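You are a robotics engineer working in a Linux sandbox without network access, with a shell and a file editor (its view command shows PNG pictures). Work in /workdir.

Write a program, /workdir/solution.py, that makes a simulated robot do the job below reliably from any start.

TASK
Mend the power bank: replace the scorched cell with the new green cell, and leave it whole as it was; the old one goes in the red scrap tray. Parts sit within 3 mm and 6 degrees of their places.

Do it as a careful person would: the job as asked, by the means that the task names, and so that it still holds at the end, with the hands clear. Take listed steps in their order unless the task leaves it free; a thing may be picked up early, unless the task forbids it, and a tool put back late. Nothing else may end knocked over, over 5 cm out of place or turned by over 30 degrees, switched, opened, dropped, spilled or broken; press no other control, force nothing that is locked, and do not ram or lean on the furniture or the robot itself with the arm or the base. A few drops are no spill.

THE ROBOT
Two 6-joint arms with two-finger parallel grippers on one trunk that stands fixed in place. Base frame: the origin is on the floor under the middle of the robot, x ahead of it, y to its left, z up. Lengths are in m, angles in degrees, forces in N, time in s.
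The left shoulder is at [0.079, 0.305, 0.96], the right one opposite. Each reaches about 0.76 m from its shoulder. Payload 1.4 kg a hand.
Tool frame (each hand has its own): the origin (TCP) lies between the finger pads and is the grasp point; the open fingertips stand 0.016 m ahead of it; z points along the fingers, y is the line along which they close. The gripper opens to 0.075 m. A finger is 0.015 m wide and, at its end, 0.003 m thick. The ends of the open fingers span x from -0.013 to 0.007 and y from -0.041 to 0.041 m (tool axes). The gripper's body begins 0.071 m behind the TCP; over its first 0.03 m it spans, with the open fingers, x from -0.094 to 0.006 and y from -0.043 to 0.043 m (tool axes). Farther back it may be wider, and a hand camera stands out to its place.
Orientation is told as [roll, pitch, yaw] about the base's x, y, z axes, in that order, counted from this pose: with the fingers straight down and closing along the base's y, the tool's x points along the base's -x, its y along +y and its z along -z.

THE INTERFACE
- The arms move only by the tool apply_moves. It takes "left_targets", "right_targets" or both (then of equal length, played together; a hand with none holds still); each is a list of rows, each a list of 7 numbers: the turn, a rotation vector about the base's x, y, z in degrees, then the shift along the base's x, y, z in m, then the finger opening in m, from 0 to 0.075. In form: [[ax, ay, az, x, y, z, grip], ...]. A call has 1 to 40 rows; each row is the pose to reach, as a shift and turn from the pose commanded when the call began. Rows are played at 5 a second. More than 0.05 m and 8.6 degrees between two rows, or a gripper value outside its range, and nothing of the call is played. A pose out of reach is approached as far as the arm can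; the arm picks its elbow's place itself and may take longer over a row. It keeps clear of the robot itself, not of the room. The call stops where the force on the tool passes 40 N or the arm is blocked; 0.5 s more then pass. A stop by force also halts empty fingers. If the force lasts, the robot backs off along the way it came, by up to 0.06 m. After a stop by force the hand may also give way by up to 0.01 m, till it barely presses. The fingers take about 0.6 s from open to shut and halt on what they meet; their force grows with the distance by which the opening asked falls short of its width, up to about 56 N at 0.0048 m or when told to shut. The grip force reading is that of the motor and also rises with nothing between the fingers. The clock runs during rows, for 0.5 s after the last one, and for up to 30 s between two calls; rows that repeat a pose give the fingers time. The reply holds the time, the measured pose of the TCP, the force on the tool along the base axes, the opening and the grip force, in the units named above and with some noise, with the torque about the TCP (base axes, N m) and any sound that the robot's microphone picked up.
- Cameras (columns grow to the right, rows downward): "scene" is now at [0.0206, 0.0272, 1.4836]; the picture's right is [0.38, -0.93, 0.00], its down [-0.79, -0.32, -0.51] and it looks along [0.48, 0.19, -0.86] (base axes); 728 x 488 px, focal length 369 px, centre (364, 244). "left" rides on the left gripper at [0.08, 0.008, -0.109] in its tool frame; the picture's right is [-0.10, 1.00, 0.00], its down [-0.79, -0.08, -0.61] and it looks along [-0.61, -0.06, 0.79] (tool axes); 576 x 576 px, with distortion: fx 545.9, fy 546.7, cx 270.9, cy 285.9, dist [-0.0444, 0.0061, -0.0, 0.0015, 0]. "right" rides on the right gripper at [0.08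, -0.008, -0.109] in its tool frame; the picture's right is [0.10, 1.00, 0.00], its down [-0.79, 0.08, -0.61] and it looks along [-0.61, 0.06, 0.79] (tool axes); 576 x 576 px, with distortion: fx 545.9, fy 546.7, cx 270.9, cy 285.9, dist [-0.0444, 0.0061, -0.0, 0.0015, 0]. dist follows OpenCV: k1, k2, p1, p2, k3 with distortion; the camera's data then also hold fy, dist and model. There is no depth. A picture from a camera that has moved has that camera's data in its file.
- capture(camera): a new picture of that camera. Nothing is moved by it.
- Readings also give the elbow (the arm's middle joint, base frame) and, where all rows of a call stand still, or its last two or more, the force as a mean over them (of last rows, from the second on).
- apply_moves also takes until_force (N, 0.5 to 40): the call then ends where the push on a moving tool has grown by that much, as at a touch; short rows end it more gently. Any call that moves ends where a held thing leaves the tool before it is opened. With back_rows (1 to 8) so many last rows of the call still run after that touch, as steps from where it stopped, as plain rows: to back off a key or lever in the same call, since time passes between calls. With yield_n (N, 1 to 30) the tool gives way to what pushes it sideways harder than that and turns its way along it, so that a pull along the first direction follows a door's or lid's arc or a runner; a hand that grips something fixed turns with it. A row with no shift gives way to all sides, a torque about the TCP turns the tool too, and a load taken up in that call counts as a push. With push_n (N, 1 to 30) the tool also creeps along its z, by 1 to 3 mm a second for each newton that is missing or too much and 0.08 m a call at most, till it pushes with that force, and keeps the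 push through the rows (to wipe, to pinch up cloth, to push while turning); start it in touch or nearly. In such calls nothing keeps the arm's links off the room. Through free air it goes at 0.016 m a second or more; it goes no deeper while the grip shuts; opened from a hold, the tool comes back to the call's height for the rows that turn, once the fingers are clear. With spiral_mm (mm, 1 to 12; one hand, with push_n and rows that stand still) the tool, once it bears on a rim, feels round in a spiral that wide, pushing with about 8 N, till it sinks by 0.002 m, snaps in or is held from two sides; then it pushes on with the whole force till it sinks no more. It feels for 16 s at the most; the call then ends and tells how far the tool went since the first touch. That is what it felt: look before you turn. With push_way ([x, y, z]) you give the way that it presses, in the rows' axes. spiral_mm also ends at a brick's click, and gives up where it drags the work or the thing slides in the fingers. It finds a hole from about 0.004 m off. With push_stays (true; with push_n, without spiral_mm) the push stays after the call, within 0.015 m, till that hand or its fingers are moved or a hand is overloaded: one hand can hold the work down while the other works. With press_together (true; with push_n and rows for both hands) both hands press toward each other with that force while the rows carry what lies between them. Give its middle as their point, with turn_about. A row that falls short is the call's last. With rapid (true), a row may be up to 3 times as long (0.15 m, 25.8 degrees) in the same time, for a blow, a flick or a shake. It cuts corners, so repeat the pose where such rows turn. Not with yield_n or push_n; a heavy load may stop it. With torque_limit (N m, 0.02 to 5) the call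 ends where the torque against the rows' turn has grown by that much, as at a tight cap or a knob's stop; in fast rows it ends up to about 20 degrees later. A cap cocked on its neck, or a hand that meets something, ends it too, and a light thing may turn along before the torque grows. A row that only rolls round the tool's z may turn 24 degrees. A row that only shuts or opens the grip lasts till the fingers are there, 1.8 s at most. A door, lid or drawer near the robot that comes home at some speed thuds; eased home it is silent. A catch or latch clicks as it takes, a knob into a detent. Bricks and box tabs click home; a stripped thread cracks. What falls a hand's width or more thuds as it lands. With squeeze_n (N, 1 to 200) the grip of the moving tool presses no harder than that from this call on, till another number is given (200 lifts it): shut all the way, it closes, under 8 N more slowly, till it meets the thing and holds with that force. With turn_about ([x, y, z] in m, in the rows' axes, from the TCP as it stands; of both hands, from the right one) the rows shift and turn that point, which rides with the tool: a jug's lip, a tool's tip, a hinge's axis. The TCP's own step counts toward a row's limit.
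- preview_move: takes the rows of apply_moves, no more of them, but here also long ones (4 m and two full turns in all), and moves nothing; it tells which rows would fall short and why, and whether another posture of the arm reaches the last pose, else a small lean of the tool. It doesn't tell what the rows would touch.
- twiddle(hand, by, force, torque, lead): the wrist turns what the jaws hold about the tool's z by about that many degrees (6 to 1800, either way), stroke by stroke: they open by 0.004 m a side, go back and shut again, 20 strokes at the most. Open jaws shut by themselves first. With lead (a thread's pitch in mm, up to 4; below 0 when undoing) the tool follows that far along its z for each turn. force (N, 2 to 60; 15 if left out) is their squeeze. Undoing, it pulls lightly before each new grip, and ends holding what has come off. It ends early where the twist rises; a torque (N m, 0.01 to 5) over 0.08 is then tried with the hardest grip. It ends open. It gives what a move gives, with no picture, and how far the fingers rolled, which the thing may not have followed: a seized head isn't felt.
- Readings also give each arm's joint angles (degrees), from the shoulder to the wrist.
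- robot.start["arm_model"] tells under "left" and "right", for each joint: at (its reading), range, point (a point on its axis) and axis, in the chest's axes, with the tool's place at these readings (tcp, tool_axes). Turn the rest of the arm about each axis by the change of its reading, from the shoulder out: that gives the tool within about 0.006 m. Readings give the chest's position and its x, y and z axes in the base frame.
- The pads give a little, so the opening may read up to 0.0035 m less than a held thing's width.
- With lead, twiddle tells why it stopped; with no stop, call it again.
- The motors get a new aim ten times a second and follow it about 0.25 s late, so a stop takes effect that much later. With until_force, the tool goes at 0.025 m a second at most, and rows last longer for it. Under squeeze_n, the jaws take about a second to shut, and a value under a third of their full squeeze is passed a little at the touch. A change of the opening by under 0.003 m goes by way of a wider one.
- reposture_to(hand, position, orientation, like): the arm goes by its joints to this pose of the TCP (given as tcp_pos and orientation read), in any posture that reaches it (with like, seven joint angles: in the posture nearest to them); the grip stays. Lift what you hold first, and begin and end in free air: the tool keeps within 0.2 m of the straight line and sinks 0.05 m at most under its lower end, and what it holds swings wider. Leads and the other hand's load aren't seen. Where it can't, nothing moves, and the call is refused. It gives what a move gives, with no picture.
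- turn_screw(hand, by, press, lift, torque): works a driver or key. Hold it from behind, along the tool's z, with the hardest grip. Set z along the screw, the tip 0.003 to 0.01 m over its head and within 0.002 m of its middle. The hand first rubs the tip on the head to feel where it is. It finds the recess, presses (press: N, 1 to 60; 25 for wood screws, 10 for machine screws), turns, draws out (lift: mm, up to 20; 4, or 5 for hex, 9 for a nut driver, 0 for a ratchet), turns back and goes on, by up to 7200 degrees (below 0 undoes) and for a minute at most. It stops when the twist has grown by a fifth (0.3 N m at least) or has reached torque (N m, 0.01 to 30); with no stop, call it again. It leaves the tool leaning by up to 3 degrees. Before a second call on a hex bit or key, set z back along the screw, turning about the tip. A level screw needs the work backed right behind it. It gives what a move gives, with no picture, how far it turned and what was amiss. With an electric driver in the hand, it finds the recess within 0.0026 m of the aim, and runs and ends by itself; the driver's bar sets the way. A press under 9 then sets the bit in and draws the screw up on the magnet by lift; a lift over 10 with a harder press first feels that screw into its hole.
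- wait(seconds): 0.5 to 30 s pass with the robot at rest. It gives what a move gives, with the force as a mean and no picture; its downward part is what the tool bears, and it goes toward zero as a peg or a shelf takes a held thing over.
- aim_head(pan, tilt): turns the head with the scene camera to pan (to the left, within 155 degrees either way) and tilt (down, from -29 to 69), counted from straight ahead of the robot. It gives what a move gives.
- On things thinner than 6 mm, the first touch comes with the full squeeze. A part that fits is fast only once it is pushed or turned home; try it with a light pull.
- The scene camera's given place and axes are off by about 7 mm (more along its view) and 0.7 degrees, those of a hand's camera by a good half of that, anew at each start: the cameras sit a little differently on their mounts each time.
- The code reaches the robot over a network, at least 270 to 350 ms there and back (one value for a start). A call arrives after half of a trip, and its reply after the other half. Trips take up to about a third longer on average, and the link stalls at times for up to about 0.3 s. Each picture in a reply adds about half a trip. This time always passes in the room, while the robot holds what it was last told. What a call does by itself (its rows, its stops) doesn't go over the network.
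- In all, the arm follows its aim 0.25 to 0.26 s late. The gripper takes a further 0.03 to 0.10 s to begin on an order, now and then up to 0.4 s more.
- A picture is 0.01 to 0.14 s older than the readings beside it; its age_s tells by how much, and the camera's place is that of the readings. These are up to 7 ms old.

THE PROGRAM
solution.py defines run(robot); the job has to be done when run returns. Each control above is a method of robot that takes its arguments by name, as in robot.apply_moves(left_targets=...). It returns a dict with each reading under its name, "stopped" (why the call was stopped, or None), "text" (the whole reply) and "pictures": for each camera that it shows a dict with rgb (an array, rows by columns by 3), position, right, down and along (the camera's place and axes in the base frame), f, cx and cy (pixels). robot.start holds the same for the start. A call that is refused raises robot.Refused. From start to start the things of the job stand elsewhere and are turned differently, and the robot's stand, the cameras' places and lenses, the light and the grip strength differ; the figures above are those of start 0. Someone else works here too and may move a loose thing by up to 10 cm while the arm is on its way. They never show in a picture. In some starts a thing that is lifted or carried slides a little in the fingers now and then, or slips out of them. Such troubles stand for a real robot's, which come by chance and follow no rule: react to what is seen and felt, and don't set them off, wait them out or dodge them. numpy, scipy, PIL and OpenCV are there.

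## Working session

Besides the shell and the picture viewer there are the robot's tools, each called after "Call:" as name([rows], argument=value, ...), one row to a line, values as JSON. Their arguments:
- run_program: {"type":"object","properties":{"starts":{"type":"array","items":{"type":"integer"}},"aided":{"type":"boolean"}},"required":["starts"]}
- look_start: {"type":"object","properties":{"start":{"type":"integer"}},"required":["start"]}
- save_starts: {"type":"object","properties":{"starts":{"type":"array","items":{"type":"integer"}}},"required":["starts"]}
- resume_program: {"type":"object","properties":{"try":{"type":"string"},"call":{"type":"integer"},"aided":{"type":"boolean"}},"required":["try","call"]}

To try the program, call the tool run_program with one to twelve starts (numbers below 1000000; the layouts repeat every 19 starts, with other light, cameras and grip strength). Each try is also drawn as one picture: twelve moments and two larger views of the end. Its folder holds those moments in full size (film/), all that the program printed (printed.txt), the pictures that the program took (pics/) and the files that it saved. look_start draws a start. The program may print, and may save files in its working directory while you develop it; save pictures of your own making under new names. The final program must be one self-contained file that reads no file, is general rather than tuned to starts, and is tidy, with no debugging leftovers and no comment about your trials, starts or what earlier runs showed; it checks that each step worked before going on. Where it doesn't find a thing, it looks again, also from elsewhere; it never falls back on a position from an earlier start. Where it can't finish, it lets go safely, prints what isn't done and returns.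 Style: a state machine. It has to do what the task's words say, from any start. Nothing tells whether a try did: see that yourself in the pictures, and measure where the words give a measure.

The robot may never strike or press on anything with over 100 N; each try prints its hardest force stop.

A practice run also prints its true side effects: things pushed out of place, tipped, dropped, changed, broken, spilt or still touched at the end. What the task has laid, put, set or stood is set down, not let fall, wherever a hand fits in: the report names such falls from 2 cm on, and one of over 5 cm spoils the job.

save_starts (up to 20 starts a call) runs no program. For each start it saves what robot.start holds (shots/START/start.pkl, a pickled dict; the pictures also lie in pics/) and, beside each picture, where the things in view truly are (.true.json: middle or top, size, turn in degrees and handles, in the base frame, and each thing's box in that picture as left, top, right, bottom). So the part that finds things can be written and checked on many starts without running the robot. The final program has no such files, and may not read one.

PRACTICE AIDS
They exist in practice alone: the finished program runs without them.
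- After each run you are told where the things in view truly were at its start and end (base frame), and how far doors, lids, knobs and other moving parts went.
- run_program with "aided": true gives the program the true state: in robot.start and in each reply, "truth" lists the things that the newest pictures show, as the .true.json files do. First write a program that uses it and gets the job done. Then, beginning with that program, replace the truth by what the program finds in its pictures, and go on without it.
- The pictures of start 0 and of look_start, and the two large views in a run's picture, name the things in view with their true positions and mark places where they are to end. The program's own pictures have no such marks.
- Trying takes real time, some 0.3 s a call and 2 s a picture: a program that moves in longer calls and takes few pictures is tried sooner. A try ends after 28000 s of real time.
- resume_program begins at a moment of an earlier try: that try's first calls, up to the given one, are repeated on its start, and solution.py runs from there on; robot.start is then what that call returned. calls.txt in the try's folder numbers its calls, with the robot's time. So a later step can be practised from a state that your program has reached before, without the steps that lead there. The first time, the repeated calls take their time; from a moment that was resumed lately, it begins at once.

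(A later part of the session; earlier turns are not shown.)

```bash
cd /workdir; cat src/40_arm.py src/55_planner.py
```

```text
# ---------------------------------------------------------------------------
# An arm: where its tool truly is, and how to get it somewhere
# ---------------------------------------------------------------------------

SQUEEZE = 35
FRICTION_LAG = np.array([0.11, 0.28, 0.14, 0.14, 0.2, 0.19]) * DEG
BACKLASH = np.array([0.135, 0, 0, 0, 0, 0]) * DEG
REVERSAL = 0.14 * DEG
UNMODELLED = spread(0.25, 0.9)


class Trouble(Exception):
    """A step did not go as it should."""


class Sight(NamedTuple):
    """Where a hand's camera was seen to be at some joint angles."""
    joints: np.ndarray
    faults: np.ndarray
    camera: np.ndarray
    noise: np.ndarray


class Arm:
    """Poses are in the frame in which the robot's base stands at `base`.

    The difference between read and true poses is learnt from sights of the
    vise, as a Gaussian process over the joint angles.
    """

    def __init__(self, robot, side):
        self.robot, self.side, self.base = robot, side, np.eye(4)
        start = robot.start
        model = start["arm_model"][side]
        chest = pose(Rotation.from_matrix(np.transpose(start["chest axes"])).as_matrix(), start["chest position"])
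        self.used = np.ptp(model["range"], axis=1) > 0
        self.zero = np.radians(model["at"])[self.used]
        self.limits = np.radians(model["range"])[self.used].T + np.array([[4], [-4]]) * DEG
        self.limits[0, 2] = 28 * DEG
        self.pivots = carry(chest, model["point"])[self.used]
        self.axes = unit(np.array(model["axis"])[self.used] @ chest[:3, :3].T)
        self.tool = chest @ pose(Rotation.from_matrix(np.transpose(model["tool_axes"])).as_matrix(), model["tcp"])
        ball = 0.05 * unit(np.array(list(itertools.product((-1, 0, 1), repeat=3))))
        self.limbs = [Shape(Solid(np.vstack([one + ball, two + ball]), METAL), spacing=1)
                      for one, two in zip(self.pivots, self.pivots[1:])] + [Shape(*moved(HAND_BODY, self.tool))]
        self.sights, self.grip = [], OPEN
        self.load = self.hold = self.first_hold = None
        self.motors, self.drag, self.heard = self.zero, np.zeros(6), ""
        self.note(start)
        self.command = self.motors
        self.mount = self.given_mount = inv(self.pose) @ View(start["pictures"][side]).pose
        self.mount_errors = []

    def links(self, joints):
        """For each joint, how the link that it turns has moved from its place in the arm's model."""
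        link = self.base
        for pivot, axis, angle in zip(self.pivots, self.axes, joints - self.zero):
            swing = turn(axis * angle)
            swing[:3, 3] = pivot - swing[:3, :3] @ pivot
            link = link @ swing
            yield link

    def forward(self, joints):
        """The tool's pose by the arm's model, and its twist for each joint."""
        links = np.array(list(self.links(joints)))
        axes, pivots = np.einsum("kij,nkj->nki", links[:, :3, :3], [self.axes, self.pivots])
        tool = links[-1] @ self.tool
        return tool, np.hstack([axes, np.cross(axes, tool[:3, 3] - pivots - links[:, :3, 3])]).T

    def outline(self):
        """(shape, pose) of the arm's limbs and its hand."""
        return [*zip(self.limbs, self.links(self.joints)), (hand_shape(self.side, round(self.gap / MM)), self.pose)]

    def solve(self, target, joints, limited=True):
        """Joint angles at which the model's tool is at the target, or None."""
        for _ in range(25):
            tool, twists = self.forward(joints)
            miss = difference(target, tool)
            if np.abs(miss).max() < 2e-5:
                return joints
            step = np.linalg.solve(twists.T @ twists + 1e-6 * np.eye(6), twists.T @ miss)
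            before, joints = joints, joints + step * min(1, 0.5 / np.abs(step).max())
            if limited:
                joints = np.clip(joints, *self.limits)
                if np.abs(joints - before).max() < 0.05 * min(np.abs(step).max(), 0.5):
                    break
        return None

    def faults(self, joints):
        """Twists of the tool from joint offsets, sag, a misplaced base and a misplaced wrist, at likely sizes."""
        tool, twists = self.forward(joints)
        wrist = turn(-twists[:3, 5] * joints[5])[:3, :3] @ tool[:3, :3]
        return np.column_stack([twists * np.array([0.7, 0.9, 1.2, 2.5, 2.5, 2.5]) * DEG, twists * twists[5] * 2 * DEG,
                                np.r_[Z, np.cross(Z, tool[:3, 3])] * 2 * DEG,
                                np.vstack([np.zeros((3, 6)), np.hstack([10 * np.eye(3), 1.5 * wrist])]) * MM])

    def kinship(self, joints, others):
        """Covariance between the error at these joint angles and the errors of the sights."""
        apart = (joints - [other.joints for other in others]) / np.radians([30, 30, 30, 30, 30, 60])
        near = np.exp(-0.5 * np.sum(apart ** 2, axis=1))
        return self.faults(joints) @ np.vstack([other.faults for other in others]).T + np.kron(near, UNMODELLED)

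    def error(self, joints):
        """The likeliest change from the model's tool pose to the true one."""
        return self.kinship(joints, self.sights) @ self.weights if self.sights else np.zeros(6)

    def doubt(self, placed):
        """Covariance, in the frame of `placed`, of where it seems to be from the hand."""
        faults = self.faults(self.joints)
        covariance = faults @ faults.T + UNMODELLED + spread(0.1, 0.3)
        if self.sights:
            shared = self.kinship(self.joints, self.sights)
            covariance -= shared @ self.precision @ shared.T
        change = adjoint(inv(placed) @ shift(*self.pose[:3, 3]))
        return change @ covariance @ change.T

    def learn(self, camera, covariance):
        """Add a measured pose of the hand's camera; older ones count for less and less."""
        self.sights = [sight._replace(noise=sight.noise + spread(0.02, 0.08)) for sight in self.sights]
        self.sights.append(Sight(self.joints, self.faults(self.joints), camera, covariance + spread(0.05, 0.15)))
        del self.sights[8:-50]
        self.precision = np.linalg.inv(np.vstack([self.kinship(sight.joints, self.sights) for sight in self.sights])
                                       + block_diag(*[sight.noise for sight in self.sights]))
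        if self.mount_errors:
            self.mount = from_twist(np.median(self.mount_errors, axis=0)) @ self.given_mount
        self.weights = self.precision @ np.concatenate(
            [difference(sight.camera @ inv(self.mount), self.forward(sight.joints)[0]) for sight in self.sights])
        self.update_pose()

    def pose_at(self, joints):
        return nudged(self.forward(joints)[0], self.error(joints))

    def update_pose(self):
        self.pose = self.pose_at(self.joints)
        if self.load:
            self.load.pose = self.pose @ self.hold

    def correct_depth(self, rise):
        """Touch has shown the load to be that much higher: move it along the camera's line of sight."""
        sight = self.hold[:3, 3] - self.mount[:3, 3]
        self.hold = self.first_hold = shift(*sight * rise / (self.pose[2, :3] @ sight)) @ self.hold
        self.update_pose()

    def joints_for(self, target, joints=np.radians([0, 20, 100, 45, 90, 0]), rounds=3):
        """Joint angles that truly put the tool at the target, or None if it is out of reach."""
        for _ in range(rounds):
            joints = self.solve(nudged(target, -self.error(joints)), joints)
            if joints is None:
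                break
        return joints

    def note(self, reply):
        """Take in a reply's readings; the tool's pose and the joint angles refine each other."""
        side = self.side
        axes = Rotation.from_euler("xyz", reply[side + "_orientation"], degrees=True).as_matrix()
        read = self.base @ pose(axes, reply[side + "_tcp_pos"]) @ FINGERS_DOWN
        angles = np.radians(reply[side + "_joint angles"])[self.used]
        tool, twists = self.forward(angles)
        gain = twists.T @ np.linalg.inv(twists @ twists.T + spread(0.03, 0.05) / (0.03 * DEG) ** 2)
        motors = angles + gain @ difference(read, tool)
        self.drag = np.clip(self.drag + (motors - self.motors) / REVERSAL, -1, 1)
        self.motors, self.joints = motors, motors - BACKLASH * self.drag
        self.gap, self.squeeze = reply[side + "_finger_gap"], reply[side + "_grip_force"]
        self.heard += "".join(line for line in reply["text"].splitlines() if "heard" in line)
        self.update_pose()

    def play(self, path, touching=False):
        """Go through joint angles, leading each joint by what friction will hold it back."""
        for begin in range(0, len(path), 40):
            commands, drag, last = [], self.drag, self.joints
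            for joints in path[begin:begin + 40]:
                drag, last = np.clip(drag + (joints - last) / REVERSAL, -1, 1), joints
                commands.append(joints + (BACKLASH + FRICTION_LAG) * drag)
            self.send(commands)
            if not touching:
                self.command = (self.command + self.motors + FRICTION_LAG * self.drag) / 2

    def send(self, commands, **options):
        origin, *tools = (inv(self.base) @ self.forward(joints)[0] for joints in (self.command, *commands))
        rows = [[*(difference(tool, origin) / (DEG, DEG, DEG, 1, 1, 1)).tolist(), float(self.grip)] for tool in tools]
        reply = self.robot.apply_moves(**{self.side + "_targets": rows}, **options)
        self.note(reply)
        hindered = reply["stopped"] or "out of reach" in reply["text"] and "kept from its goal"
        self.command = self.motors if hindered else commands[-1]
        trace("move", self, reply, len(rows))
        if hindered:
            raise Trouble(f"the {self.side} arm was {hindered}")

    def follow(self, tools, touching=False):
        path = [self.joints]
        for tool in tools:
            path.append(self.joints_for(tool, path[-1]))
            if path[-1] is None:
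                raise Trouble(f"the way is out of the {self.side} arm's reach")
        self.play(path[1:] + path[-1:], touching)

    def sweep(self, corners, step):
        """Joint angles on the way that turns all joints evenly from each of the postures to the next."""
        path = []
        for start, end in zip(corners, corners[1:]):
            speeds = [(self.forward(joints)[1] @ (end - start)).reshape(2, 3) for joints in np.linspace(start, end, 3)]
            count = int((np.linalg.norm(speeds, axis=2) / (6 * DEG, step)).max()) + 2
            path += list(np.linspace(start, end, count))
        return path

    def glide(self, target, step=0.015, touching=False):
        """Go straight to the target, that far in each row."""
        way = difference(target, self.pose)
        count = int(max(np.linalg.norm(way[3:]) / step, np.linalg.norm(way[:3]) / (5 * DEG))) + 1
        self.follow([nudged(self.pose, way * share) for share in np.arange(1, count + 1) / count], touching)

    def settle(self, target, within, step=0.015):
        """Glide to the target and correct until the tool is about that near it."""
        for count in range(6):
            self.glide(target, step)
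            miss = np.linalg.norm(difference(target, self.pose) * (0.05, 0.05, 0.05, 1, 1, 1))
            if miss < within + count * 0.1 * MM:
                return
            if miss > 6 * MM and count >= 2:
                raise Trouble(f"something holds the {self.side} arm back")

        """Work the fingers with the joints slack, so that the jolt doesn't move them on."""
        self.grip = opening
        for _ in range(4):
            self.send([self.motors] * 5, squeeze_n=SQUEEZE)
            if abs(self.gap - opening) < 1 * MM or not opening and self.squeeze > SQUEEZE / 3:
                break
# ---------------------------------------------------------------------------
# Choosing grasps, places and ways
# ---------------------------------------------------------------------------

MARGIN = 18 * MM


class Plan(NamedTuple):
    """Which arm moves the part by which grasp or shove, from which pose and to which."""
    cost: float
    arm: Arm
    grasp: object
    source: np.ndarray
    goal: np.ndarray = None
    stopover: bool = False


def backed(tool, distance):
    """The tool drawn back so that what was between the fingers stays in its camera's view."""
    return tool @ shift(*BACK_OFF * distance)


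class Planner:
    def __init__(self, bench):
        self.bench, self.mishaps = bench, []

    def room(self, tool, opening, *but):
        points, needs = hand_skin(round(opening / MM))
        points = carry(tool, points)
        table = np.where((needs > 0) | (points[:, 2] < -3 * MM), points[:, 2], 1)
        return (np.minimum(self.bench.clearance(points, *but, berth=8 * MM), table) - needs).min()

    def strain(self, arm, tools, opening, *but):
        """A cost for tool poses near things, joint limits and earlier mishaps; infinite if one can't be taken."""
        postures, room = [], 1
        for tool in tools:
            room = min(room, self.room(tool, opening, *but))
            postures.append(arm.joints_for(tool, *postures[-1:], rounds=1) if room > 0 else None)
            if postures[-1] is None:
                return np.inf
        slack = np.abs(np.array(postures)[:, None] - arm.limits).min() / (12 * DEG)
        mishaps = sum(any(np.abs((tool - other) * (1, 1, 1, 7)).max() < 0.1 for tool in tools) for other in self.mishaps)
        return 12 * max(1 - room / MARGIN, 0) ** 2 + 5 * max(1 - slack, 0) ** 2 + 1.5 * (not arm.sights) + mishaps ** 2

    def effort(self, arm, part, grasp, placed):
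        """The strain of taking the part up from that pose, or of putting it down there."""
        tool, rise = placed @ inv(grasp.hold), part.rise(placed)
        if rise and not grasp.seats or tool[2, 2] > -0.4:
            return np.inf
        return self.strain(arm, [tool, shift(z=rise + 0.025) @ tool, backed(tool, 0.05)], grasp.opening, part)

    def parking_places(self, part, turns, count):
        """(cost, pose) of places on the bare table for each of the turns, with room around them for the hand."""
        bench, tall = self.bench, part.tall
        wanted = {bench.new: 0.09 if tall else 0.06, bench.tray: 0.06 if tall else 0.035}
        crowding = np.max([1 - depth_within(bench.bare) / 0.04] + [
            1 - thing.distance(GRID + 0.01 * Z) / wanted.get(thing, 0.07 if tall else 0.035)
            for thing in bench.things(part)], axis=0)
        places = []
        for rest in map(part.grounded, turns):
            footprint = np.zeros((41, 41), np.uint8)
            corners = carry(rest, part.shape.corners)[:, 1::-1] / GRID_STEP + 20
            worst = cv2.dilate(crowding, cv2.fillConvexPoly(footprint, cv2.convexHull(np.int32(corners.round())), 1))
            costs = np.where(worst > 0.7, np.inf, 10 * np.maximum(worst, 0) ** 2 + 8 * np.linalg.norm(GRID, axis=2))
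            places += [(cost, shift(*point) @ rest) for cost, point in cheapest(costs, count, 0.12 / np.sqrt(count))]
        return places

    def tray_places(self, part):
        tray, places = self.bench.tray, []
        for x, y, heading in itertools.product((0, -0.025, 0.025), (0, -0.018, 0.018), range(0, 360, 20)):
            for cost, rest in ((0, UPRIGHT), (6, ON_ENDS[0])):
                placed = tray.pose @ shift(x, y, TRAY_FLOOR) @ part.grounded(turn(Z * heading * DEG) @ rest)
                if tray.distance(carry(shift(z=0.01) @ placed, part.skin)).min() > 8 * MM:
                    places.append((cost + 40 * abs(x) + 80 * abs(y), placed))
        return places

    def picks(self, part, placed):
        """The ways to take the part up from that pose; where room is short, with the fingers barely open."""
        picks = []
        for slack, risk in ((22 * MM, 0), (8 * MM, 5)):
            if all(pick.cost > 12 for pick in picks):
                for arm, grasp, source in itertools.product(self.bench.arms, part.grasps, part.twins(placed)):
                    grasp = grasp._replace(slack=slack)
                    cost = grasp.cost + risk + self.effort(arm, part, grasp, source)
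                    picks += [Plan(cost, arm, grasp, source)] if cost < np.inf else []
        return picks

    def plan(self, part, picks, places):
        """The cheapest way from one of the picks to one of the (cost, pose) places, or None."""
        best, least = None, np.inf
        for pick in sorted(picks, key=first):
            for place_cost, goal in sorted(places, key=first):
                if pick.cost + place_cost >= least:
                    break
                cost = pick.cost + place_cost + 0.7 * np.linalg.norm(difference(goal, pick.source)[:3])
                if cost < least:
                    cost += self.effort(pick.arm, part, pick.grasp, goal)
                    if cost < least:
                        best, least = pick._replace(cost=cost, goal=goal), cost
        return best

    def stopovers(self, part, places):
        """(cost, pose) of places on the table from which new grasps take the part on to one of the places."""
        hands, known = list(itertools.product(self.bench.arms, part.grasps)), {}

        def efforts(placed):
            key = tuple(placed.round(4).flat)
            if key not in known:
                known[key] = np.array([self.effort(arm, part, grasp, placed) for arm, grasp in hands])
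            return known[key]

        stops = self.parking_places(part, [turn(Z * yaw * DEG) @ rest for rest in part.rests for yaw in range(0, 360, 30)], 4)
        arriving = np.array([efforts(placed) for _, placed in stops])
        leaving = np.array([cost + np.min([efforts(twin) for twin in part.twins(placed)], axis=0) for cost, placed in stops])
        leaving += [8 + grasp.cost for arm, grasp in hands]
        onward = np.full(len(hands), np.inf)
        for cost, placed in sorted(places, key=first)[:60]:
            onward = np.minimum(onward, cost + efforts(placed))
        costs = [min((30 + cost + plan.cost for plan in self.turnovers(part, placed)), default=np.inf)
                 if ways.min() < np.inf else np.inf for (cost, placed), ways in zip(stops, arriving)]
        for _ in range(4):
            costs = np.minimum(costs, (leaving + onward).min(axis=1))
            onward = np.minimum(onward, (arriving + costs[:, None]).min(axis=0))
        return [(cost, placed) for cost, (_, placed) in zip(costs, stops)]

    def shoves(self, part, placed, shoves):
        """Plans for those of the shoves that leave the part on the table and don't run it into anything."""
        bench, plans = self.bench, []
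        for shove in shoves:
            goal = placed @ shove.outcome
            rooms = [bench.clearance(points, part).min()
                     for points in np.linspace(carry(placed, part.skin), carry(goal, part.skin), 6)]
            free = min(rooms) > min(rooms[0], 8 * MM) - 3 * MM and bench.bare[grid_index(carry(goal, part.middle))]
            if free or shove.wall:
                tools = placed @ shove.way[np.linspace(0, len(shove.way) - 2, 5).astype(int)]
                tools = [backed(tools[0], 0.05), *tools, backed(tools[-1], 0.05)]
                plans += [Plan(shove.cost + 10 * (not free) + self.strain(arm, tools, shove.opening, part),
                               arm, shove, placed, goal) for arm in bench.arms]
        return [plan for plan in plans if plan.cost < np.inf]

    def turnovers(self, part, placed):
        return self.shoves(part, placed, [shove for shove in part.turnovers
                                          if placed[2, :3] @ shove.up > (0.85 if shove.wall else 0.98)])

    def push(self, part):
        """The first of the pushes that get the part to where it can be turned over or taken up, or None."""
        queue, best = [(0, part.pose, None)], (np.inf, None)
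        for _ in range(25):
            if not queue or queue[0][0] >= best[0]:
                break
            cost, placed, start = queue.pop(0)
            for plan in self.turnovers(part, placed) + self.picks(part, placed) if start else []:
                best = min(best, (cost + plan.cost, start), key=first)
            if cost + 10 < best[0]:
                for ways in pushes(part, placed):
                    queue += [(cost + plan.cost, part.settled(plan.goal), start or plan)
                              for plan in sorted(self.shoves(part, placed, ways), key=first)[:1]]
                queue.sort(key=first)
        return best[1]

    def vantage(self, arm, point, distance, heading):
        """(cost, tool pose) from which the open hand's camera sees the point, about along the heading."""
        best = np.inf, None
        for swing, pitch in itertools.product(sorted(range(-160, 181, 20), key=abs), (15, 25, 5, 35, -10, 45, -25)):
            cost = abs(swing) / 15 + abs(pitch - 15) / 8
            if cost < best[0]:
                tool = backed(shift(*point) @ pointing(heading + swing, pitch), distance)
                sight = self.bench.clearance(np.linspace(point, (tool @ arm.mount)[:3, 3], 30))
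                cost += 15 * np.any(sight[np.argmax(sight > 5 * MM):] < 0) + self.strain(arm, [tool], OPEN)
                best = min(best, (cost, tool), key=first)
        return best

    def travel(self, arm, goal):
        """Go to the joint angles by the lowest way that keeps the hand and its load clear of everything."""
        def room_at(joints):
            tool = arm.pose_at(joints)
            room = self.room(tool, arm.gap if arm.load else max(arm.gap, arm.grip), arm.load)
            if not arm.load:
                return room
            points = carry(tool @ arm.hold, arm.load.skin)
            return min(room, self.bench.clearance(points, arm.load, berth=8 * MM).min(), points[:, 2].min())

        def raised(joints, level):
            tool = arm.forward(joints)[0]
            higher = arm.solve(shift(z=max(level - tool[2, 3], 0)) @ tool, joints, limited=False)
            return joints if higher is None else np.clip(higher, *arm.limits)

        if goal is None:
            raise Trouble(f"a place is out of the {arm.side} arm's reach")
        lowest, best = min(arm.forward(joints)[0][2, 3] for joints in (arm.joints, goal)), (np.inf,)
        for rise in (0, 0.02, 0.04, 0.06, 0.09, 0.12, 0.16, 0.2, 0.26):
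            if rise < best[0]:
                corners = [arm.joints, raised(arm.joints, lowest + rise), raised(goal, lowest + rise), goal]
                rooms = np.array([room_at(joints) for joints in arm.sweep(corners, 0.012)])
                cost = rise + np.sum(np.maximum(1 - rooms / MARGIN, 0) ** 3)
                best = min(best, (cost, corners, rooms), key=first)
        _, corners, rooms = best
        trace("note", "travel", arm.side, best[0], rooms[[0, rooms.argmin(), -1]] / MM)
        if rooms.min() < min(rooms[0], rooms[-1], 0) - 2 * MM:
            raise Trouble(f"there is no clear way for the {arm.side} arm")
        arm.play(arm.sweep(corners, 0.016 if arm.load else 0.025) + [goal])

    def go(self, arm, tool):
        self.travel(arm, arm.joints_for(tool))

    def withdraw(self, arm):
        """Fold the arm up and turn it outward, clear of the bench and of the head's view."""
        toward = inv(arm.base)[:3, 3] - arm.pivots[0]
        heading = np.arctan2(toward[1], toward[0]) + (50 if arm.side == "left" else -50) * DEG
        rest = np.r_[heading * arm.axes[0, 2], np.radians([-8, 104, 76, 90, 0])]
        if np.abs(arm.joints - rest).max() > 3 * DEG:
            self.travel(arm, rest)
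```

```bash
cd /workdir; cat src/50_bench.py
```

```text
# ---------------------------------------------------------------------------
# The bench: where everything is, as the cameras tell it
# ---------------------------------------------------------------------------

TABLE_HEIGHT = 0.73
GOOD_MATCH, SURE_MATCH = 0.5, 0.7
GRID_STEP, GRID_HALF = 4 * MM, 125
GRID = np.dstack([*np.mgrid[-GRID_HALF:GRID_HALF, -GRID_HALF:GRID_HALF], np.zeros((2 * GRID_HALF,) * 2)]) * GRID_STEP


def grid_index(points):
    index = np.clip(np.round(points[..., :2] / GRID_STEP).astype(int) + GRID_HALF, 0, 2 * GRID_HALF - 1)
    return index[..., 0], index[..., 1]


def depth_within(mask):
    """For each square of the grid, how far it is from the nearest one outside the mask."""
    return cv2.distanceTransform(np.uint8(mask), cv2.DIST_L2, 5) * GRID_STEP


def cheapest(costs, count, apart):
    """(cost, point) of the cheapest squares of the grid that are that far apart."""
    costs, found = costs.copy(), []
    while len(found) < count and costs.min() < np.inf:
        best = np.unravel_index(costs.argmin(), costs.shape)
        found.append((costs[best], GRID[best]))
        costs[np.linalg.norm(GRID - GRID[best], axis=2) < apart] = np.inf
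    return found


def level_spread(placed, degrees, millimetres):
    """Covariance, in its own frame, of a thing that may have turned and shifted that much on the table."""
    change = adjoint(pose(placed[:3, :3].T))
    return change @ spread((0.3, 0.3, degrees), (millimetres, millimetres, 0.5)) @ change.T


class Look(NamedTuple):
    """A picture, its camera's pose, the robot's parts in it, and the doubt about a pose seen in it."""
    view: View
    camera: np.ndarray
    own: list
    doubt: object


class Bench:
    """All poses are in the vise's frame, whose y points away from the robot."""

    def __init__(self, robot):
        self.robot = robot
        self.arms = [Arm(robot, side) for side in ("left", "right")]
        self.vise, self.rack = Thing("vise", VISE, BLUE), Thing("rack", RACK, BLACK)
        self.vise.pose = self.rack.pose = np.eye(4)
        self.plate = Thing("plate of the arms", ARM_PLATE, BLACK)
        self.tray = Thing("scrap tray", TRAY, RED, creases=0)
        self.cover = cover()
        self.board = strip("charging board", BOARD, GREEN, 94.7, snaps=True)
        self.bridge = strip("contact bridge", BRIDGE, ORANGE, 85.7, snaps=False)
        self.cells = [cell("cell", GREEN, socket) for socket in SOCKETS]
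        self.old, self.new = cell("scorched cell", CHARRED, 0), cell("new cell", GREEN, 0)
        self.old.pose, self.new.pose, self.new.seated = None, None, False
        self.bare = self.table = np.ones(GRID.shape[:2], bool)
        self.heights = np.zeros(GRID.shape[:2])

    def things(self, *but):
        """The things whose places are known."""
        every = [self.vise, self.rack, self.plate, self.tray, self.cover, self.board, self.bridge,
                 self.old, self.new, *self.cells]
        return [thing for thing in every if thing.pose is not None and thing not in but]

    def around(self, look, *but):
        return look.own + [(thing.shape, inv(look.camera) @ thing.pose) for thing in self.things(*but)]

    def picture(self, camera):
        return View(self.robot.capture(camera=camera)["pictures"][camera])

    def find_bank(self, view):
        """Set up the vise's frame from a picture of the head's that shows the closed bank."""
        camera = shift(z=-TABLE_HEIGHT) @ view.pose
        whole = Thing("power bank", VISE + moved(COVER, self.cover.seat), BLUE)
        for overlap, placed in spot(view, camera, whole, BLUE)[:3]:
            if placed[:2, 1] @ placed[:2, 3] < 0:
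                placed = placed @ turn(Z * np.pi)
            found = fit(view, whole.shape, inv(camera) @ placed, spread((0.1, 0.1, 8), (6, 6, 1)))
            trace("note", "bank", overlap, found.match)
            if overlap > 0.55 and found.match > 0.6:
                self.plate.pose = inv(view.pose @ found.pose)
                for arm in self.arms:
                    arm.base = self.plate.pose
                    arm.update_pose()
                return True
        return False

    def fit_vise(self, look):
        """Fit the vise together with what is snapped fast to it."""
        fast = (self.vise, self.rack, *(part for part in (self.board, self.cover) if part.seated))
        return fit(look.view, joined(fast), inv(look.camera), 2 * look.doubt(np.eye(4)), self.around(look, *fast))

    def look_from_head(self, point=(0, -0.04, 0)):
        way = carry(inv(self.plate.pose), point) - self.robot.start["pictures"]["scene"]["position"] * Z
        self.robot.aim_head(pan=float(np.arctan2(way[1], way[0]) / DEG),
                            tilt=float(min(np.arcsin(-unit(way)[2]) / DEG + 2, 68)))
        view = self.picture("scene")
        camera = self.plate.pose @ view.pose
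        own = [(shape, inv(camera) @ placed) for arm in self.arms for shape, placed in arm.outline()]
        look = Look(view, camera, own, lambda placed: spread((0.4, 0.4, 1), 4))
        found = self.fit_vise(look)
        trace("note", "head vise", found.match, found.support)
        if found.match > GOOD_MATCH:
            look = Look(view, inv(found.pose), own, lambda placed: spread(0.3, 1))
        return look

    def look_from_hand(self, arm, load_shows=True):
        """Take a picture, and learn from it how the camera sits on the hand and where the hand is."""
        view, fingers = self.picture(arm.side), hand_shape(arm.side, round(arm.gap / MM * 2) / 2)
        if not arm.load and len(arm.mount_errors) < 9:
            found = fit(view, fingers, inv(arm.given_mount), spread(0.4, 3))
            trace("note", "mount", found.match, tw(inv(arm.given_mount @ found.pose)))
            if found.match > GOOD_MATCH:
                arm.mount_errors.append(to_twist(inv(arm.given_mount @ found.pose)))
        look = Look(view, arm.pose @ arm.mount, [(fingers, inv(arm.mount))], arm.doubt)
        if arm.load and load_shows:
            self.measure_hold(look, arm)
        found = self.fit_vise(look)
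        trace("vise", self, arm, look, found)
        if found.match > GOOD_MATCH and found.support > 25:
            covariance = np.linalg.inv(found.information + np.linalg.inv(spread(10, 50)))
            change = adjoint(shift(*-arm.pose[:3, 3]))
            arm.learn(inv(found.pose @ from_twist(covariance @ found.gradient)), 3 * change @ covariance @ change.T)
        return look._replace(camera=arm.pose @ arm.mount)

    def measure_hold(self, look, arm):
        """Find how the load sits between the fingers, where it may have slid and turned."""
        part, others = arm.load, self.around(look, arm.load)
        change = adjoint(inv(arm.first_hold) @ shift(z=10 * MM))
        near, wide = (fit(look.view, part.shape, inv(arm.mount) @ arm.first_hold, change @ play @ change.T, others)
                      for play in (spread(0.8, 0.7), spread((1.5, 8, 1.5), (4, 0.7, 4))))
        trace("hold", self, arm, look, near, wide)
        outlines = [look.view.pixels(carry(found.pose, part.shape.corners)) for found in (near, wide)]
        slid = max(np.ptp(bound(outlines, axis=1), axis=0).max() for bound in (np.min, np.max)) > 5
        if slid and wide.match > max(near.match + 0.08, 0.4):
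            arm.hold = arm.first_hold = arm.mount @ wide.pose
        elif near.match > 0.35:
            arm.hold = arm.mount @ near.pose
        arm.update_pose()

    def showing(self, look, thing, placed):
        """Some pixels at which the thing would show at a pose in the camera's frame, and its paint at each."""
        rows, columns = np.nonzero(thing.shape.silhouette(look.view, placed))
        pixels = np.random.default_rng(0).permutation(np.column_stack([columns, rows]))[:4000]
        rays = np.column_stack([(pixels - look.view.centre) / look.view.focal, np.ones(len(pixels))])
        depth, solid = thing.shape.cast(placed, rays)
        shown = depth < 9
        for shape, where in self.around(look, thing):
            shown &= shape.cast(where, rays)[0] > depth
        return (pixels[shown, 1], pixels[shown, 0]), thing.shape.paints[solid[shown]]

    def tinge(self, look, thing, placed):
        """How much more of its hue the thing's coloured body shows than the picture does at large."""
        pixels, paints = self.showing(look, thing, placed)
        tinge = look.view.tinge[..., thing.hue]
        shown = tinge[pixels][paints == thing.hue] - np.median(tinge)
        return shown.mean() if len(shown) > 0.15 * len(paints) else np.nan

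    def markings(self, look, thing, placed):
        """From -1 to 1: how blotchy a charred thing is, or how well another's label and contacts lack its hue."""
        pixels, paints = self.showing(look, thing, placed)
        if not len(paints):
            return 0
        if thing.hue == CHARRED:
            brown = look.view.tinge[..., ORANGE] - look.view.tinge[..., RED]
            return min(brown[pixels].std() / 0.021 - 1, 1)
        tinge, width = look.view.tinge[..., thing.hue], int(0.02 * look.view.focal[0] / max(placed[2, 3], 0.1))
        lack, marked = (cv2.dilate(tinge, np.ones((width, width))) - tinge)[pixels], paints != thing.hue
        return unit(lack - lack.mean()) @ unit(marked - marked.mean())

    def fit_thing(self, look, thing, guess, covariance):
        """Fit the thing near the guess; where its hue is lacking it does not match at all."""
        found = fit(look.view, thing.shape, inv(look.camera) @ guess, covariance + look.doubt(guess),
                    self.around(look, thing))
        pale = thing.hue != CHARRED and self.tinge(look, thing, found.pose) < 0.04
        return found._replace(match=0) if pale else found

    def measure(self, look, thing, covariance, least=GOOD_MATCH):
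        """If the thing is about where it is thought to be, take the pose in which it is seen."""
        found = self.fit_thing(look, thing, thing.pose, covariance)
        trace("measure", self, thing, look, thing.pose, found, found.match > least)
        if found.match > least:
            thing.pose = look.camera @ found.pose
        return found.match > least

    def sighting(self, look, thing, guess, covariance):
        """Fit a lost thing near the guess: (how likely it is to be there, its pose, the fit)."""
        found = self.fit_thing(look, thing, guess, covariance)
        placed, before = look.camera @ found.pose, thing.last_pose
        spin = np.arctan2(*before[:3, 0] @ placed[:3, 1::-1])
        placed = placed @ turn(Z * (spin if thing.round else np.round(spin / np.pi) * np.pi))
        pixels, paints = self.showing(look, thing, found.pose)
        painted = np.any([look.view.patches[paint][pixels] for paint in thing.painted], axis=0)
        points = carry(placed, thing.skin)
        sunk = min(points[:, 2].min(), self.clearance(points, thing).min()) < -5 * MM
        size = np.linalg.norm(thing.high - thing.low) * look.view.focal[0] / max(found.pose[2, 3], 0.1)
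        score = (found.match * found.support / (found.support + 1 + size / 50) + 0.5 * self.markings(look, thing, found.pose)
                 + 0.4 * painted.sum() / (len(paints) + 10) - 0.4 * sunk
                 + 0.1 * placed[2, :3] @ before[2, :3] - bool(thing.hints) * np.linalg.norm((placed - before)[:2, 3]))
        return score, placed, found

    def askew_sighting(self, look, thing, placed):
        """The same for a thing that may lean or lie on something, and so be nearer than it seems."""
        change = adjoint(shift(*thing.middle))
        for share in (1, 0.3):
            nearer = np.r_[0, 0, 0, 0.08 * (inv(placed) @ look.camera)[:3, 3]]
            score, placed, found = self.sighting(
                look, thing, placed, share * (change @ spread(7, 2) @ change.T + np.outer(nearer, nearer)))
        return score - 0.15, placed, found

    def discover(self, look, thing, tumbled=True, least=0.55):
        """Look for the thing anywhere on the table: upright, or any way up if it may have tumbled."""
        def allowed(point):
            return self.table[grid_index(point)] or tumbled and np.linalg.norm(point - thing.last_pose[:2, 3]) < 0.2

        paints, rests, guesses = (thing.painted, thing.rests, thing.hints[:]) if tumbled else ([thing.hue], [UPRIGHT], [])
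        for paint in paints:
            spots = spot(look.view, look.camera, thing, paint, rests, self.around(look, thing), allowed)
            guesses += [shift(z=TRAY_FLOOR * self.in_tray(thing, placed)) @ placed for _, placed in spots[:2 + len(rests)]]
        sightings = sorted((self.sighting(look, thing, guess, level_spread(guess, 8, 4)) for guess in guesses), key=first)
        if len(rests) > 1:
            sightings += [self.askew_sighting(look, thing, placed) for _, placed, _ in sightings[-3:]]
        sightings = [(score, placed, found) for score, placed, found in sightings if score > least and found.match > 0.43]
        trace("sightings", self, thing, look, sightings)
        if sightings:
            thing.pose = max(sightings, key=first)[1]
        return bool(sightings)

    def track(self, look, thing):
        """Whether the thing is still about where it was. Its pose becomes the one seen; else it is lost."""
        before, ends = thing.pose, [thing.low, thing.high]
        if self.measure(look, thing, level_spread(before, 3, 5), SURE_MATCH):
            return True
        thing.lose()
        if self.discover(look, thing) and np.abs(carry(thing.pose, ends) - carry(before, ends)).max() > 0.015:
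            thing.pose, thing.hints = None, [before, thing.pose]
        return thing.pose is not None

    def loose(self):
        """The things of the job that lie about on the table."""
        return [thing for thing in self.things(self.vise, self.rack, self.plate, self.old, *(arm.load for arm in self.arms))
                if not thing.seated]

    def notice_moves(self, look):
        """Follow loose things that are no longer seen where they were, but somewhere else."""
        for thing in self.loose():
            before = thing.last_pose = thing.pose
            if not self.measure(look, thing, level_spread(before, 2, 3)):
                self.discover(look, thing, tumbled=False, least=0.85)
            if not 0.015 < np.linalg.norm((thing.pose - before)[:3, 3]) < 0.13:
                thing.pose = before
            trace("note", "MOVED " + thing.name) if thing.pose is not before else None

    def in_tray(self, thing, placed):
        tray = self.tray
        return tray in self.things(thing) and np.all(np.abs(carry(inv(tray.pose) @ placed, thing.middle))[:2] < tray.high[:2])

    def landing(self, part):
        """Where the part would first meet something if it fell straight down."""
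        placed, points = part.pose, carry(part.pose, part.skin)
        while min(points[:, 2].min(), self.clearance(points, part).min()) > 1 * MM:
            placed, points = shift(z=-2 * MM) @ placed, points - 2 * MM * Z
        return placed

    def lookouts(self, thing):
        """Points to look at for a lost thing: first those near its last place and hidden from the head."""
        costs = np.linalg.norm((GRID - thing.last_pose[:3, 3])[..., :2], axis=2) + 0.15 * self.bare
        costs[(self.clearance(GRID + 0.02 * Z) < 0.015) | (depth_within(~self.bare) > 0.08)] = np.inf
        return [point + 0.02 * Z for _, point in cheapest(costs, 14, 0.09)]

    def map_table(self, look):
        """Find the bare table top: what is smooth, of one tint and joined to the ground round the vise."""
        smooth = cv2.GaussianBlur(look.view.rgb, (0, 0), 1.2)
        rough = np.sqrt(np.sum(np.square(np.gradient(np.log(smooth + 15), axis=(0, 1))), axis=(0, 3)))
        pixels = look.view.pixels(carry(inv(look.camera), GRID))
        ring = (np.abs(np.linalg.norm(GRID / (0.12, 0.08, 1), axis=2) - 1) < 0.05) & look.view.shows(pixels)
        columns, rows = pixels[ring].astype(int).T
        tint = chroma(smooth)
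        even = (rough < 0.05) & (np.linalg.norm(tint - np.median(tint[rows, columns], axis=0), axis=2) < 0.06)
        _, labels = cv2.connectedComponents(cv2.morphologyEx(np.uint8(even), cv2.MORPH_OPEN, np.ones((5, 5))),
                                            connectivity=4)
        bare = np.isin(labels, labels[rows, columns]) & (labels > 0)
        self.bare = (sample(np.float32(bare), pixels) > 0.5) & look.view.shows(pixels)
        self.table = depth_within(~self.bare & ~self.covered(look)) < 0.06

    def covered(self, look):
        """The squares of the grid that known things hide."""
        known = np.max([thing.shape.silhouette(look.view, inv(look.camera) @ thing.pose) for thing in self.things()], axis=0)
        return sample(cv2.dilate(known, np.ones((13, 13))), look.view.pixels(carry(inv(look.camera), GRID))) > 0

    def map_heights(self, look):
        """Take whatever is neither bare nor a known thing to be in the way: low near the robot, tall beyond the vise."""
        depth = depth_within(~self.bare & ~self.covered(look))
        tall = (GRID[..., 1] > 0.06) | (np.abs(GRID[..., 0]) > 0.42)
        self.heights = np.minimum(np.interp(depth, (0.006, 0.012, 0.12), (0, 0.04, 0.27)), np.where(tall, 1, 0.05))

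    def greens(self, look, cells):
        greens = np.array([self.tinge(look, one, inv(look.camera) @ one.seat) for one in cells])
        trace("note", "greens", greens)
        return greens

    def find_scorched(self, look):
        """The socket's cell that alone is not green is the scorched one."""
        greens = self.greens(look, self.cells)
        worst, second = np.argsort(greens)[:2]
        if np.isnan(greens).any() or greens[worst] > 0.4 * greens[second] or greens[second] < 0.2:
            return False
        self.old.pose = self.old.seat = self.new.seat = self.cells.pop(worst).seat
        return True

    def clearance(self, points, *but, berth=0.0):
        """How far each point is from everything but the table, less a berth round loose cells."""
        heights = self.heights[grid_index(points)]
        return np.min([thing.distance(points) - berth * (thing.round and not thing.seated) for thing in self.things(*but)]
                      + [np.where(heights > 0, points[..., 2] - heights, 1)], axis=0)


@functools.lru_cache(maxsize=None)
def joined(things):
    return Shape(*[solid for thing in things for solid in moved(thing.solids, getattr(thing, "seat", thing.pose))])
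```

```bash
cd /workdir; cat src/60_job.py
```

```text
# ---------------------------------------------------------------------------
# The job as a state machine: each state is a method that returns the next
# ---------------------------------------------------------------------------

ON_TABLE, IN_TRAY, IN_BANK = "on the table", "in the scrap tray", "in the power bank"
TRIES_PER_STEP = 12
PROBES = np.array([(0, 0), (0, 0), (1.2, 0), (-1.2, 0), (0, 1.2), (0, -1.2), (2.4, 0), (-2.4, 0)]) * MM


class Job:
    def __init__(self, robot):
        self.robot = robot
        self.bench = bench = Bench(robot)
        self.planner = Planner(bench)
        self.steps = [(bench.cover, ON_TABLE), (bench.board, ON_TABLE), (bench.bridge, ON_TABLE), (bench.old, IN_TRAY),
                      (bench.new, IN_BANK), (bench.bridge, IN_BANK), (bench.board, IN_BANK), (bench.cover, IN_BANK)]
        self.part = self.place = self.plan = self.arm = self.stopovers = None
        self.tries = self.probes = 0
        self.given_up = False

    def run(self):
        state = self.find_bank
        while state:
            trace("state", self, state)
            try:
                state = state()
            except (Trouble, self.robot.Refused) as trouble:
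                print(f"{state.__name__}: {trouble}")
                trace("note", "TROUBLE", trouble)
                if self.plan:
                    self.planner.mishaps.append((self.plan.goal if self.holding() else self.plan.source)
                                                @ inv(self.plan.grasp.hold))
                state = self.report if state == self.leave else self.recover

    # Finding things

    def find_bank(self):
        if self.bench.find_bank(View(self.robot.start["pictures"]["scene"])):
            return self.survey
        for pan in (0, 35, -35, 70, -70):
            self.robot.aim_head(pan=pan, tilt=55)
            if self.bench.find_bank(self.bench.picture("scene")):
                return self.survey
        print("The power bank is nowhere to be seen.")
        return self.report

    def overview(self):
        for arm in self.bench.arms:
            self.planner.withdraw(arm)
        return self.bench.look_from_head()

    def survey(self):
        bench = self.bench
        self.arm = min(bench.arms, key=lambda arm: np.linalg.norm(carry(arm.base, arm.pivots[0])))
        look = self.overview()
        bench.map_table(look)
        for thing in (bench.tray, bench.new):
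            bench.discover(look, thing, tumbled=False)
        bench.map_heights(look)
        return self.next_step

    def missing(self):
        bench = self.bench
        return [thing for thing in (bench.tray, *map(first, self.steps)) if thing.pose is None and not thing.seated]

    def next_step(self):
        if not self.steps or self.given_up:
            return self.leave
        self.part, self.place = self.steps[0]
        if not self.arm.sights:
            return self.calibrate
        if self.part.seated and self.part.pose is None:
            return self.find_scorched
        return self.search if self.missing() else self.choose

    def peer(self, point, distance, headings):
        """Look at a point with the open hand's camera; None if the arm can't get there."""
        _, tool = min((self.planner.vantage(self.arm, point, distance, heading) for heading in headings),
                      key=first)
        if tool is None:
            return None
        self.arm.grip = OPEN
        self.planner.go(self.arm, tool)
        return self.bench.look_from_hand(self.arm)

    def along_bank(self, swing):
        """The heading along the bank away from the arm's shoulder, turned that far toward the back."""
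        return [swing if carry(self.arm.base, self.arm.pivots[0])[0] < 0 else 180 - swing]

    def calibrate(self):
        for swing, distance in ((0, 0.11), (30, 0.08), (-30, 0.08)):
            self.peer((0, 0, 0.1), distance, self.along_bank(swing))
        if not self.arm.sights:
            raise Trouble(f"the {self.arm.side} hand's camera does not see the vise")
        return self.next_step

    def find_scorched(self):
        for swing in (35, 0, 60, -30):
            look = self.peer((0, 0, 0.085), 0.075, self.along_bank(swing))
            if look and self.bench.find_scorched(look):
                return self.next_step
        raise Trouble("no one cell looks scorched")

    def search(self):
        """Look for a lost thing with the head, then from place to place with the hand's camera."""
        bench, thing, overview = self.bench, self.missing()[0], self.overview()
        views = [(point, self.along_bank(swing)) for swing in (30, -40) for point in bench.lookouts(thing)]
        if bench.discover(overview, thing, tumbled=bool(thing.hints)):
            point, heading = carry(thing.pose, thing.middle), thing.heading(thing.pose) / DEG
            views[:0] = [(point, [heading + swing, heading + swing + 180]) for swing in (20, 90)]
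            if self.planner.vantage(self.arm, point, 0.1, heading)[1] is None:
                return self.next_step
            thing.pose, thing.hints = None, [*thing.hints, thing.pose]
        for point, headings in views:
            look = self.peer(point, 0.1, headings)
            if look and bench.discover(look, thing, tumbled=bool(thing.hints)):
                if bench.cover.seated:
                    bench.map_heights(overview)
                return self.next_step
        print(f"The {thing.name} is nowhere to be seen.")
        return self.leave

    # Taking a part

    def places(self):
        part = self.part
        if self.place == IN_BANK:
            return [(0, part.seat @ turn(Z * spin)) for spin in ((0, np.pi) if part.round else (0,))]
        if self.place == IN_TRAY:
            return self.planner.tray_places(part)
        return self.planner.parking_places(part, [turn(Z * heading * DEG) for heading in range(-90, 91, 30)], 30)

    def route(self, picks):
        """The plan that takes the part to its place or, if one grasp can't do that, to a stopover on the table."""
        planner, places = self.planner, self.places()
        plan = planner.plan(self.part, picks, places)
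        if plan or not picks:
            return plan
        self.stopovers = self.stopovers or planner.stopovers(self.part, places)
        plan = planner.plan(self.part, picks, self.stopovers)
        return plan and plan._replace(stopover=True)

    def choose(self):
        planner, part = self.planner, self.part
        scrapped = self.place == IN_TRAY and self.bench.in_tray(part, part.pose)
        plan = (min(planner.turnovers(part, part.pose), key=first, default=None)
                or self.route(planner.picks(part, part.pose)) or not scrapped and planner.push(part))
        trace("plan", part, plan)
        if scrapped and (not plan or plan.cost > 15):
            return self.step_done
        if not plan:
            self.tries += 3
            if not part.seated:
                part.lose()
            raise Trouble(f"neither hand can put the {part.name} {self.place}")
        if plan.arm is not self.arm:
            planner.withdraw(self.arm)
        self.plan, self.arm, part.pose = plan, plan.arm, plan.source
        return self.approach if self.arm.sights else self.calibrate

    def grasp_pose(self):
        return self.part.pose @ inv(self.plan.grasp.hold)

    def approach(self):
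        """Come down to the part in stages, making sure at each that it is still where it was."""
        arm, part, bench = self.arm, self.part, self.bench
        arm.grip = self.plan.grasp.opening
        self.planner.go(arm, backed(self.grasp_pose(), 0.06))
        for distance in (0.015, 0):
            look = bench.look_from_hand(arm)
            if part.seated:
                if part is bench.bridge:
                    bench.measure(look, part, spread(0.5, 0.5))
            elif not bench.track(look, part):
                arm.glide(backed(arm.pose, 0.05))
                raise Trouble(f"the {part.name} is not where it was")
            arm.settle(backed(self.grasp_pose(), distance), 0.8 * MM + distance / 10, step=0.008)
        return self.shove if isinstance(self.plan.grasp, Shove) else self.grasp

    def shove(self):
        part, shove = self.part, self.plan.grasp
        if shove.pinching:
            self.arm.set_grip(0)
        self.arm.follow(part.pose @ shove.way, touching=True)
        part.pose = part.pose @ shove.outcome
        if shove.wall:
            self.plan = self.plan._replace(grasp=Grasp(inv(shove.way[-1]) @ shove.outcome, shove.wall, 0, False, 1))
            return self.grasp
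        self.let_go()
        return self.look_again

    def look_again(self):
        """After a move that only prepares the step, find the part afresh."""
        self.planner.withdraw(self.arm)
        self.part.lose()
        return self.recover

    def grasp(self):
        arm, part, grasp = self.arm, self.part, self.plan.grasp
        arm.set_grip(0)
        off_level = abs(arm.pose - self.grasp_pose())[2, 3]
        trace("note", "too high", (arm.pose - self.grasp_pose())[2, 3] / MM)
        if abs(arm.gap - grasp.width) > 3.5 * MM or off_level > grasp.leeway:
            raise Trouble(f"the fingers did not close well on the {part.name}")
        arm.load, arm.hold = part, inv(arm.pose) @ part.pose
        arm.hold[1, 3] = grasp.hold[1, 3]
        arm.first_hold = arm.hold
        return self.lift

    def holding(self):
        return self.arm.load and self.arm.gap > 0.6 * self.plan.grasp.width

    def check_load(self):
        if not self.holding():
            raise Trouble(f"the {self.part.name} slipped out of the fingers")

    def lift(self):
        arm, part = self.arm, self.part
        part.seated = False
        arm.glide(shift(z=part.rise(part.pose) + 0.018) @ arm.pose, step=3 * MM, touching=True)
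        self.check_load()
        self.bench.look_from_hand(arm)
        return self.replan

    def replan(self):
        """Choose the goal anew, by how the part really sits in the hand and where things are now."""
        self.bench.notice_moves(self.bench.look_from_head())
        pick = Plan(0, self.arm, self.plan.grasp._replace(hold=self.arm.hold), self.part.pose)
        self.plan = self.route([pick]) or self.plan
        trace("plan", self.part, self.plan)
        return self.line_up if self.part.rise(self.plan.goal) else self.carry_over

    # Putting it down

    def over(self, height, aside=(0, 0)):
        """The tool's pose that holds the part that high over its goal."""
        return shift(*aside, height) @ self.plan.goal @ inv(self.arm.hold)

    def height(self):
        return (self.part.pose - self.plan.goal)[2, 3]

    def carry_over(self):
        arm, bench = self.arm, self.bench
        tray, before = bench.tray, bench.tray.pose
        into_tray = bench.in_tray(self.part, self.plan.goal)
        self.planner.go(arm, self.over(0.04 if into_tray else 0.02))
        self.check_load()
        look = bench.look_from_hand(arm)
        if into_tray:
            if not bench.track(look, tray):
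                tray.pose = tray.hints[-1]
                self.planner.withdraw(arm)
                raise Trouble("the scrap tray is not where it was")
            self.plan = self.plan._replace(goal=shift(*(tray.pose - before)[:3, 3]) @ self.plan.goal)
        return self.set_down

    def set_down(self):
        """Lower the part until it stays behind the command."""
        self.arm.settle(self.over(6 * MM), 1.5 * MM, step=6 * MM)
        for height in np.arange(0, -15, -2.5) * MM:
            self.arm.glide(self.over(height), step=2 * MM, touching=True)
            self.check_load()
            trace("note", "down", height / MM, self.height() / MM)
            if self.height() > height + 2.5 * MM:
                return self.release
        raise Trouble(f"the {self.part.name} met nothing to rest on")

    def line_up(self):
        """See the part and the bank together from beside the bank, then bring the part above its seat."""
        arm, part = self.arm, self.part
        self.planner.go(arm, self.over(part.free + 0.012, (0, -0.03)))
        self.check_load()
        self.bench.look_from_hand(arm)
        arm.settle(self.over(part.free + 6 * MM), 1.2 * MM, step=8 * MM)
        self.bench.look_from_hand(arm)
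        self.probes, arm.heard = 0, ""
        return self.aim

    def aim(self):
        """Bring the part just above its guides."""
        arm, part = self.arm, self.part
        if self.probes == len(PROBES):
            raise Trouble(f"the {part.name} does not go in")
        arm.settle(self.over(part.guided + 4 * MM, PROBES[self.probes]), 1.2 * MM, step=4 * MM)
        self.check_load()
        self.bench.look_from_hand(arm, load_shows=not part.round)
        arm.settle(self.over(part.guided + 2.5 * MM, PROBES[self.probes]), 0.7 * MM)
        trace("note", "lined", tw(inv(self.plan.goal) @ part.pose))
        return self.insert

    def insert(self):
        """Lower the part down its guides; if it stands on them instead, aim a little differently."""
        arm, part, aside = self.arm, self.part, PROBES[self.probes]
        for height in np.linspace(part.guided - 4 * MM, 0, int(part.guided / 0.007) + 2):
            arm.glide(self.over(height, aside), step=1.5 * MM, touching=True)
            self.check_load()
            trace("note", "insert", height / MM, tw(inv(self.plan.goal) @ part.pose))
            if self.height() > max(height + 4 * MM, part.guided - 4.5 * MM) and "snap" not in arm.heard:
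                self.probes += 1
                if part.round:
                    arm.correct_depth(part.guided - 0.5 * MM - self.height())
                return self.aim
            if self.height() > height + 4 * MM:
                self.rock(height)
        return self.press

    def rock(self, height):
        """Free a part that binds on its guides, by circling ever wider."""
        for radius in np.array([1.5, 3, 4.5]) * MM:
            circle = [radius * np.array([np.cos(a), np.sin(a)]) for a in np.arange(13) * 30 * DEG]
            self.arm.follow([self.over(height - 1 * MM, aside) for aside in circle + [(0, 0)]], touching=True)
            trace("note", "rock", radius / MM, tw(inv(self.plan.goal) @ self.part.pose))
            if self.height() < height + 4 * MM:
                return
        raise Trouble(f"the {self.part.name} is stuck on its guides")

    def press(self):
        """Push the part home: until it snaps if it has a catch, else until it rests."""
        arm, part = self.arm, self.part
        for depth in np.arange(3, 25 if part.snaps else 4, 3) * MM:
            if "snap" in arm.heard:
                break
            arm.glide(self.over(-depth), step=3 * MM, touching=True)
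            trace("note", "press", depth / MM, tw(inv(self.plan.goal) @ part.pose))
        return self.release

    def let_go(self):
        arm = self.arm
        arm.glide(arm.pose, touching=True)
        arm.load = None
        arm.set_grip(self.plan.grasp.opening)
        arm.glide(backed(arm.pose, 0.05), step=8 * MM)

    def release(self):
        self.let_go()
        return self.look_again if self.plan.stopover or self.given_up else self.verify

    def verify(self):
        """See that the part is where it should be, now that it is free of the fingers."""
        part, bench = self.part, self.bench
        look = bench.look_from_hand(self.arm)
        if self.place == IN_BANK:
            bench.measure(look, part, spread(2, 2))
            trace("note", "verify", tw(inv(self.plan.goal) @ part.pose))
            if "snap" not in self.arm.heard if part.snaps else abs(self.height()) > 4 * MM:
                raise Trouble(f"the {part.name} is not seated")
            part.pose, part.seated = part.seat, True
        elif not bench.track(look, part):
            raise Trouble(f"the {part.name} did not stay where it was put")
        return self.step_done

    def step_done(self):
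        self.steps.pop(0)
        self.tries, self.plan, self.stopovers, self.planner.mishaps = 0, None, None, []
        return self.count_cells if self.part.round and self.place == IN_BANK else self.next_step

    def count_cells(self):
        """A sound cell that has left its socket has to go back before the bank is closed."""
        bench = self.bench
        greens = bench.greens(self.overview(), [*bench.cells, bench.new])
        for one, green in zip([*bench.cells, bench.new], greens):
            if one.seated and green < 0.55 * np.nan_to_num(greens).max():
                one.seated = False
                one.lose()
                self.steps.insert(0, (one, IN_BANK))
        return self.next_step

    # When a step isn't done yet, and ending

    def recover(self):
        """Go on from how things stand; after too many tries, only to put down what is in the hand."""
        arm, part = self.arm, self.part
        self.tries += 1
        if self.tries > TRIES_PER_STEP + 3:
            return self.leave
        if self.tries > TRIES_PER_STEP:
            self.given_up, self.place = True, ON_TABLE
        if self.holding():
            return self.lift if part.rise(part.pose) or carry(part.pose, part.skin)[:, 2].min() < 0.01 else self.replan
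        if arm.load:
            arm.load, part.pose = None, self.bench.landing(part)
            part.lose(part.seat)
            return self.take_stock
        if arm.grip == 0:
            self.let_go()
            if part.pose is not None and not part.seated:
                part.lose()
        return self.next_step

    def take_stock(self):
        """After a part has fallen, see what it has knocked aside."""
        self.let_go()
        look = self.overview()
        for thing in self.bench.loose():
            self.bench.track(look, thing)
        return self.next_step

    def leave(self):
        if self.arm.grip == 0:
            self.let_go()
        for arm in self.bench.arms:
            self.planner.withdraw(arm)
        return self.report

    def report(self):
        for part, place in self.steps:
            print(f"Not done: putting the {part.name} {place}.")
        if not self.steps:
            print("The power bank is mended.")


def run(robot):
    Job(robot).run()
```

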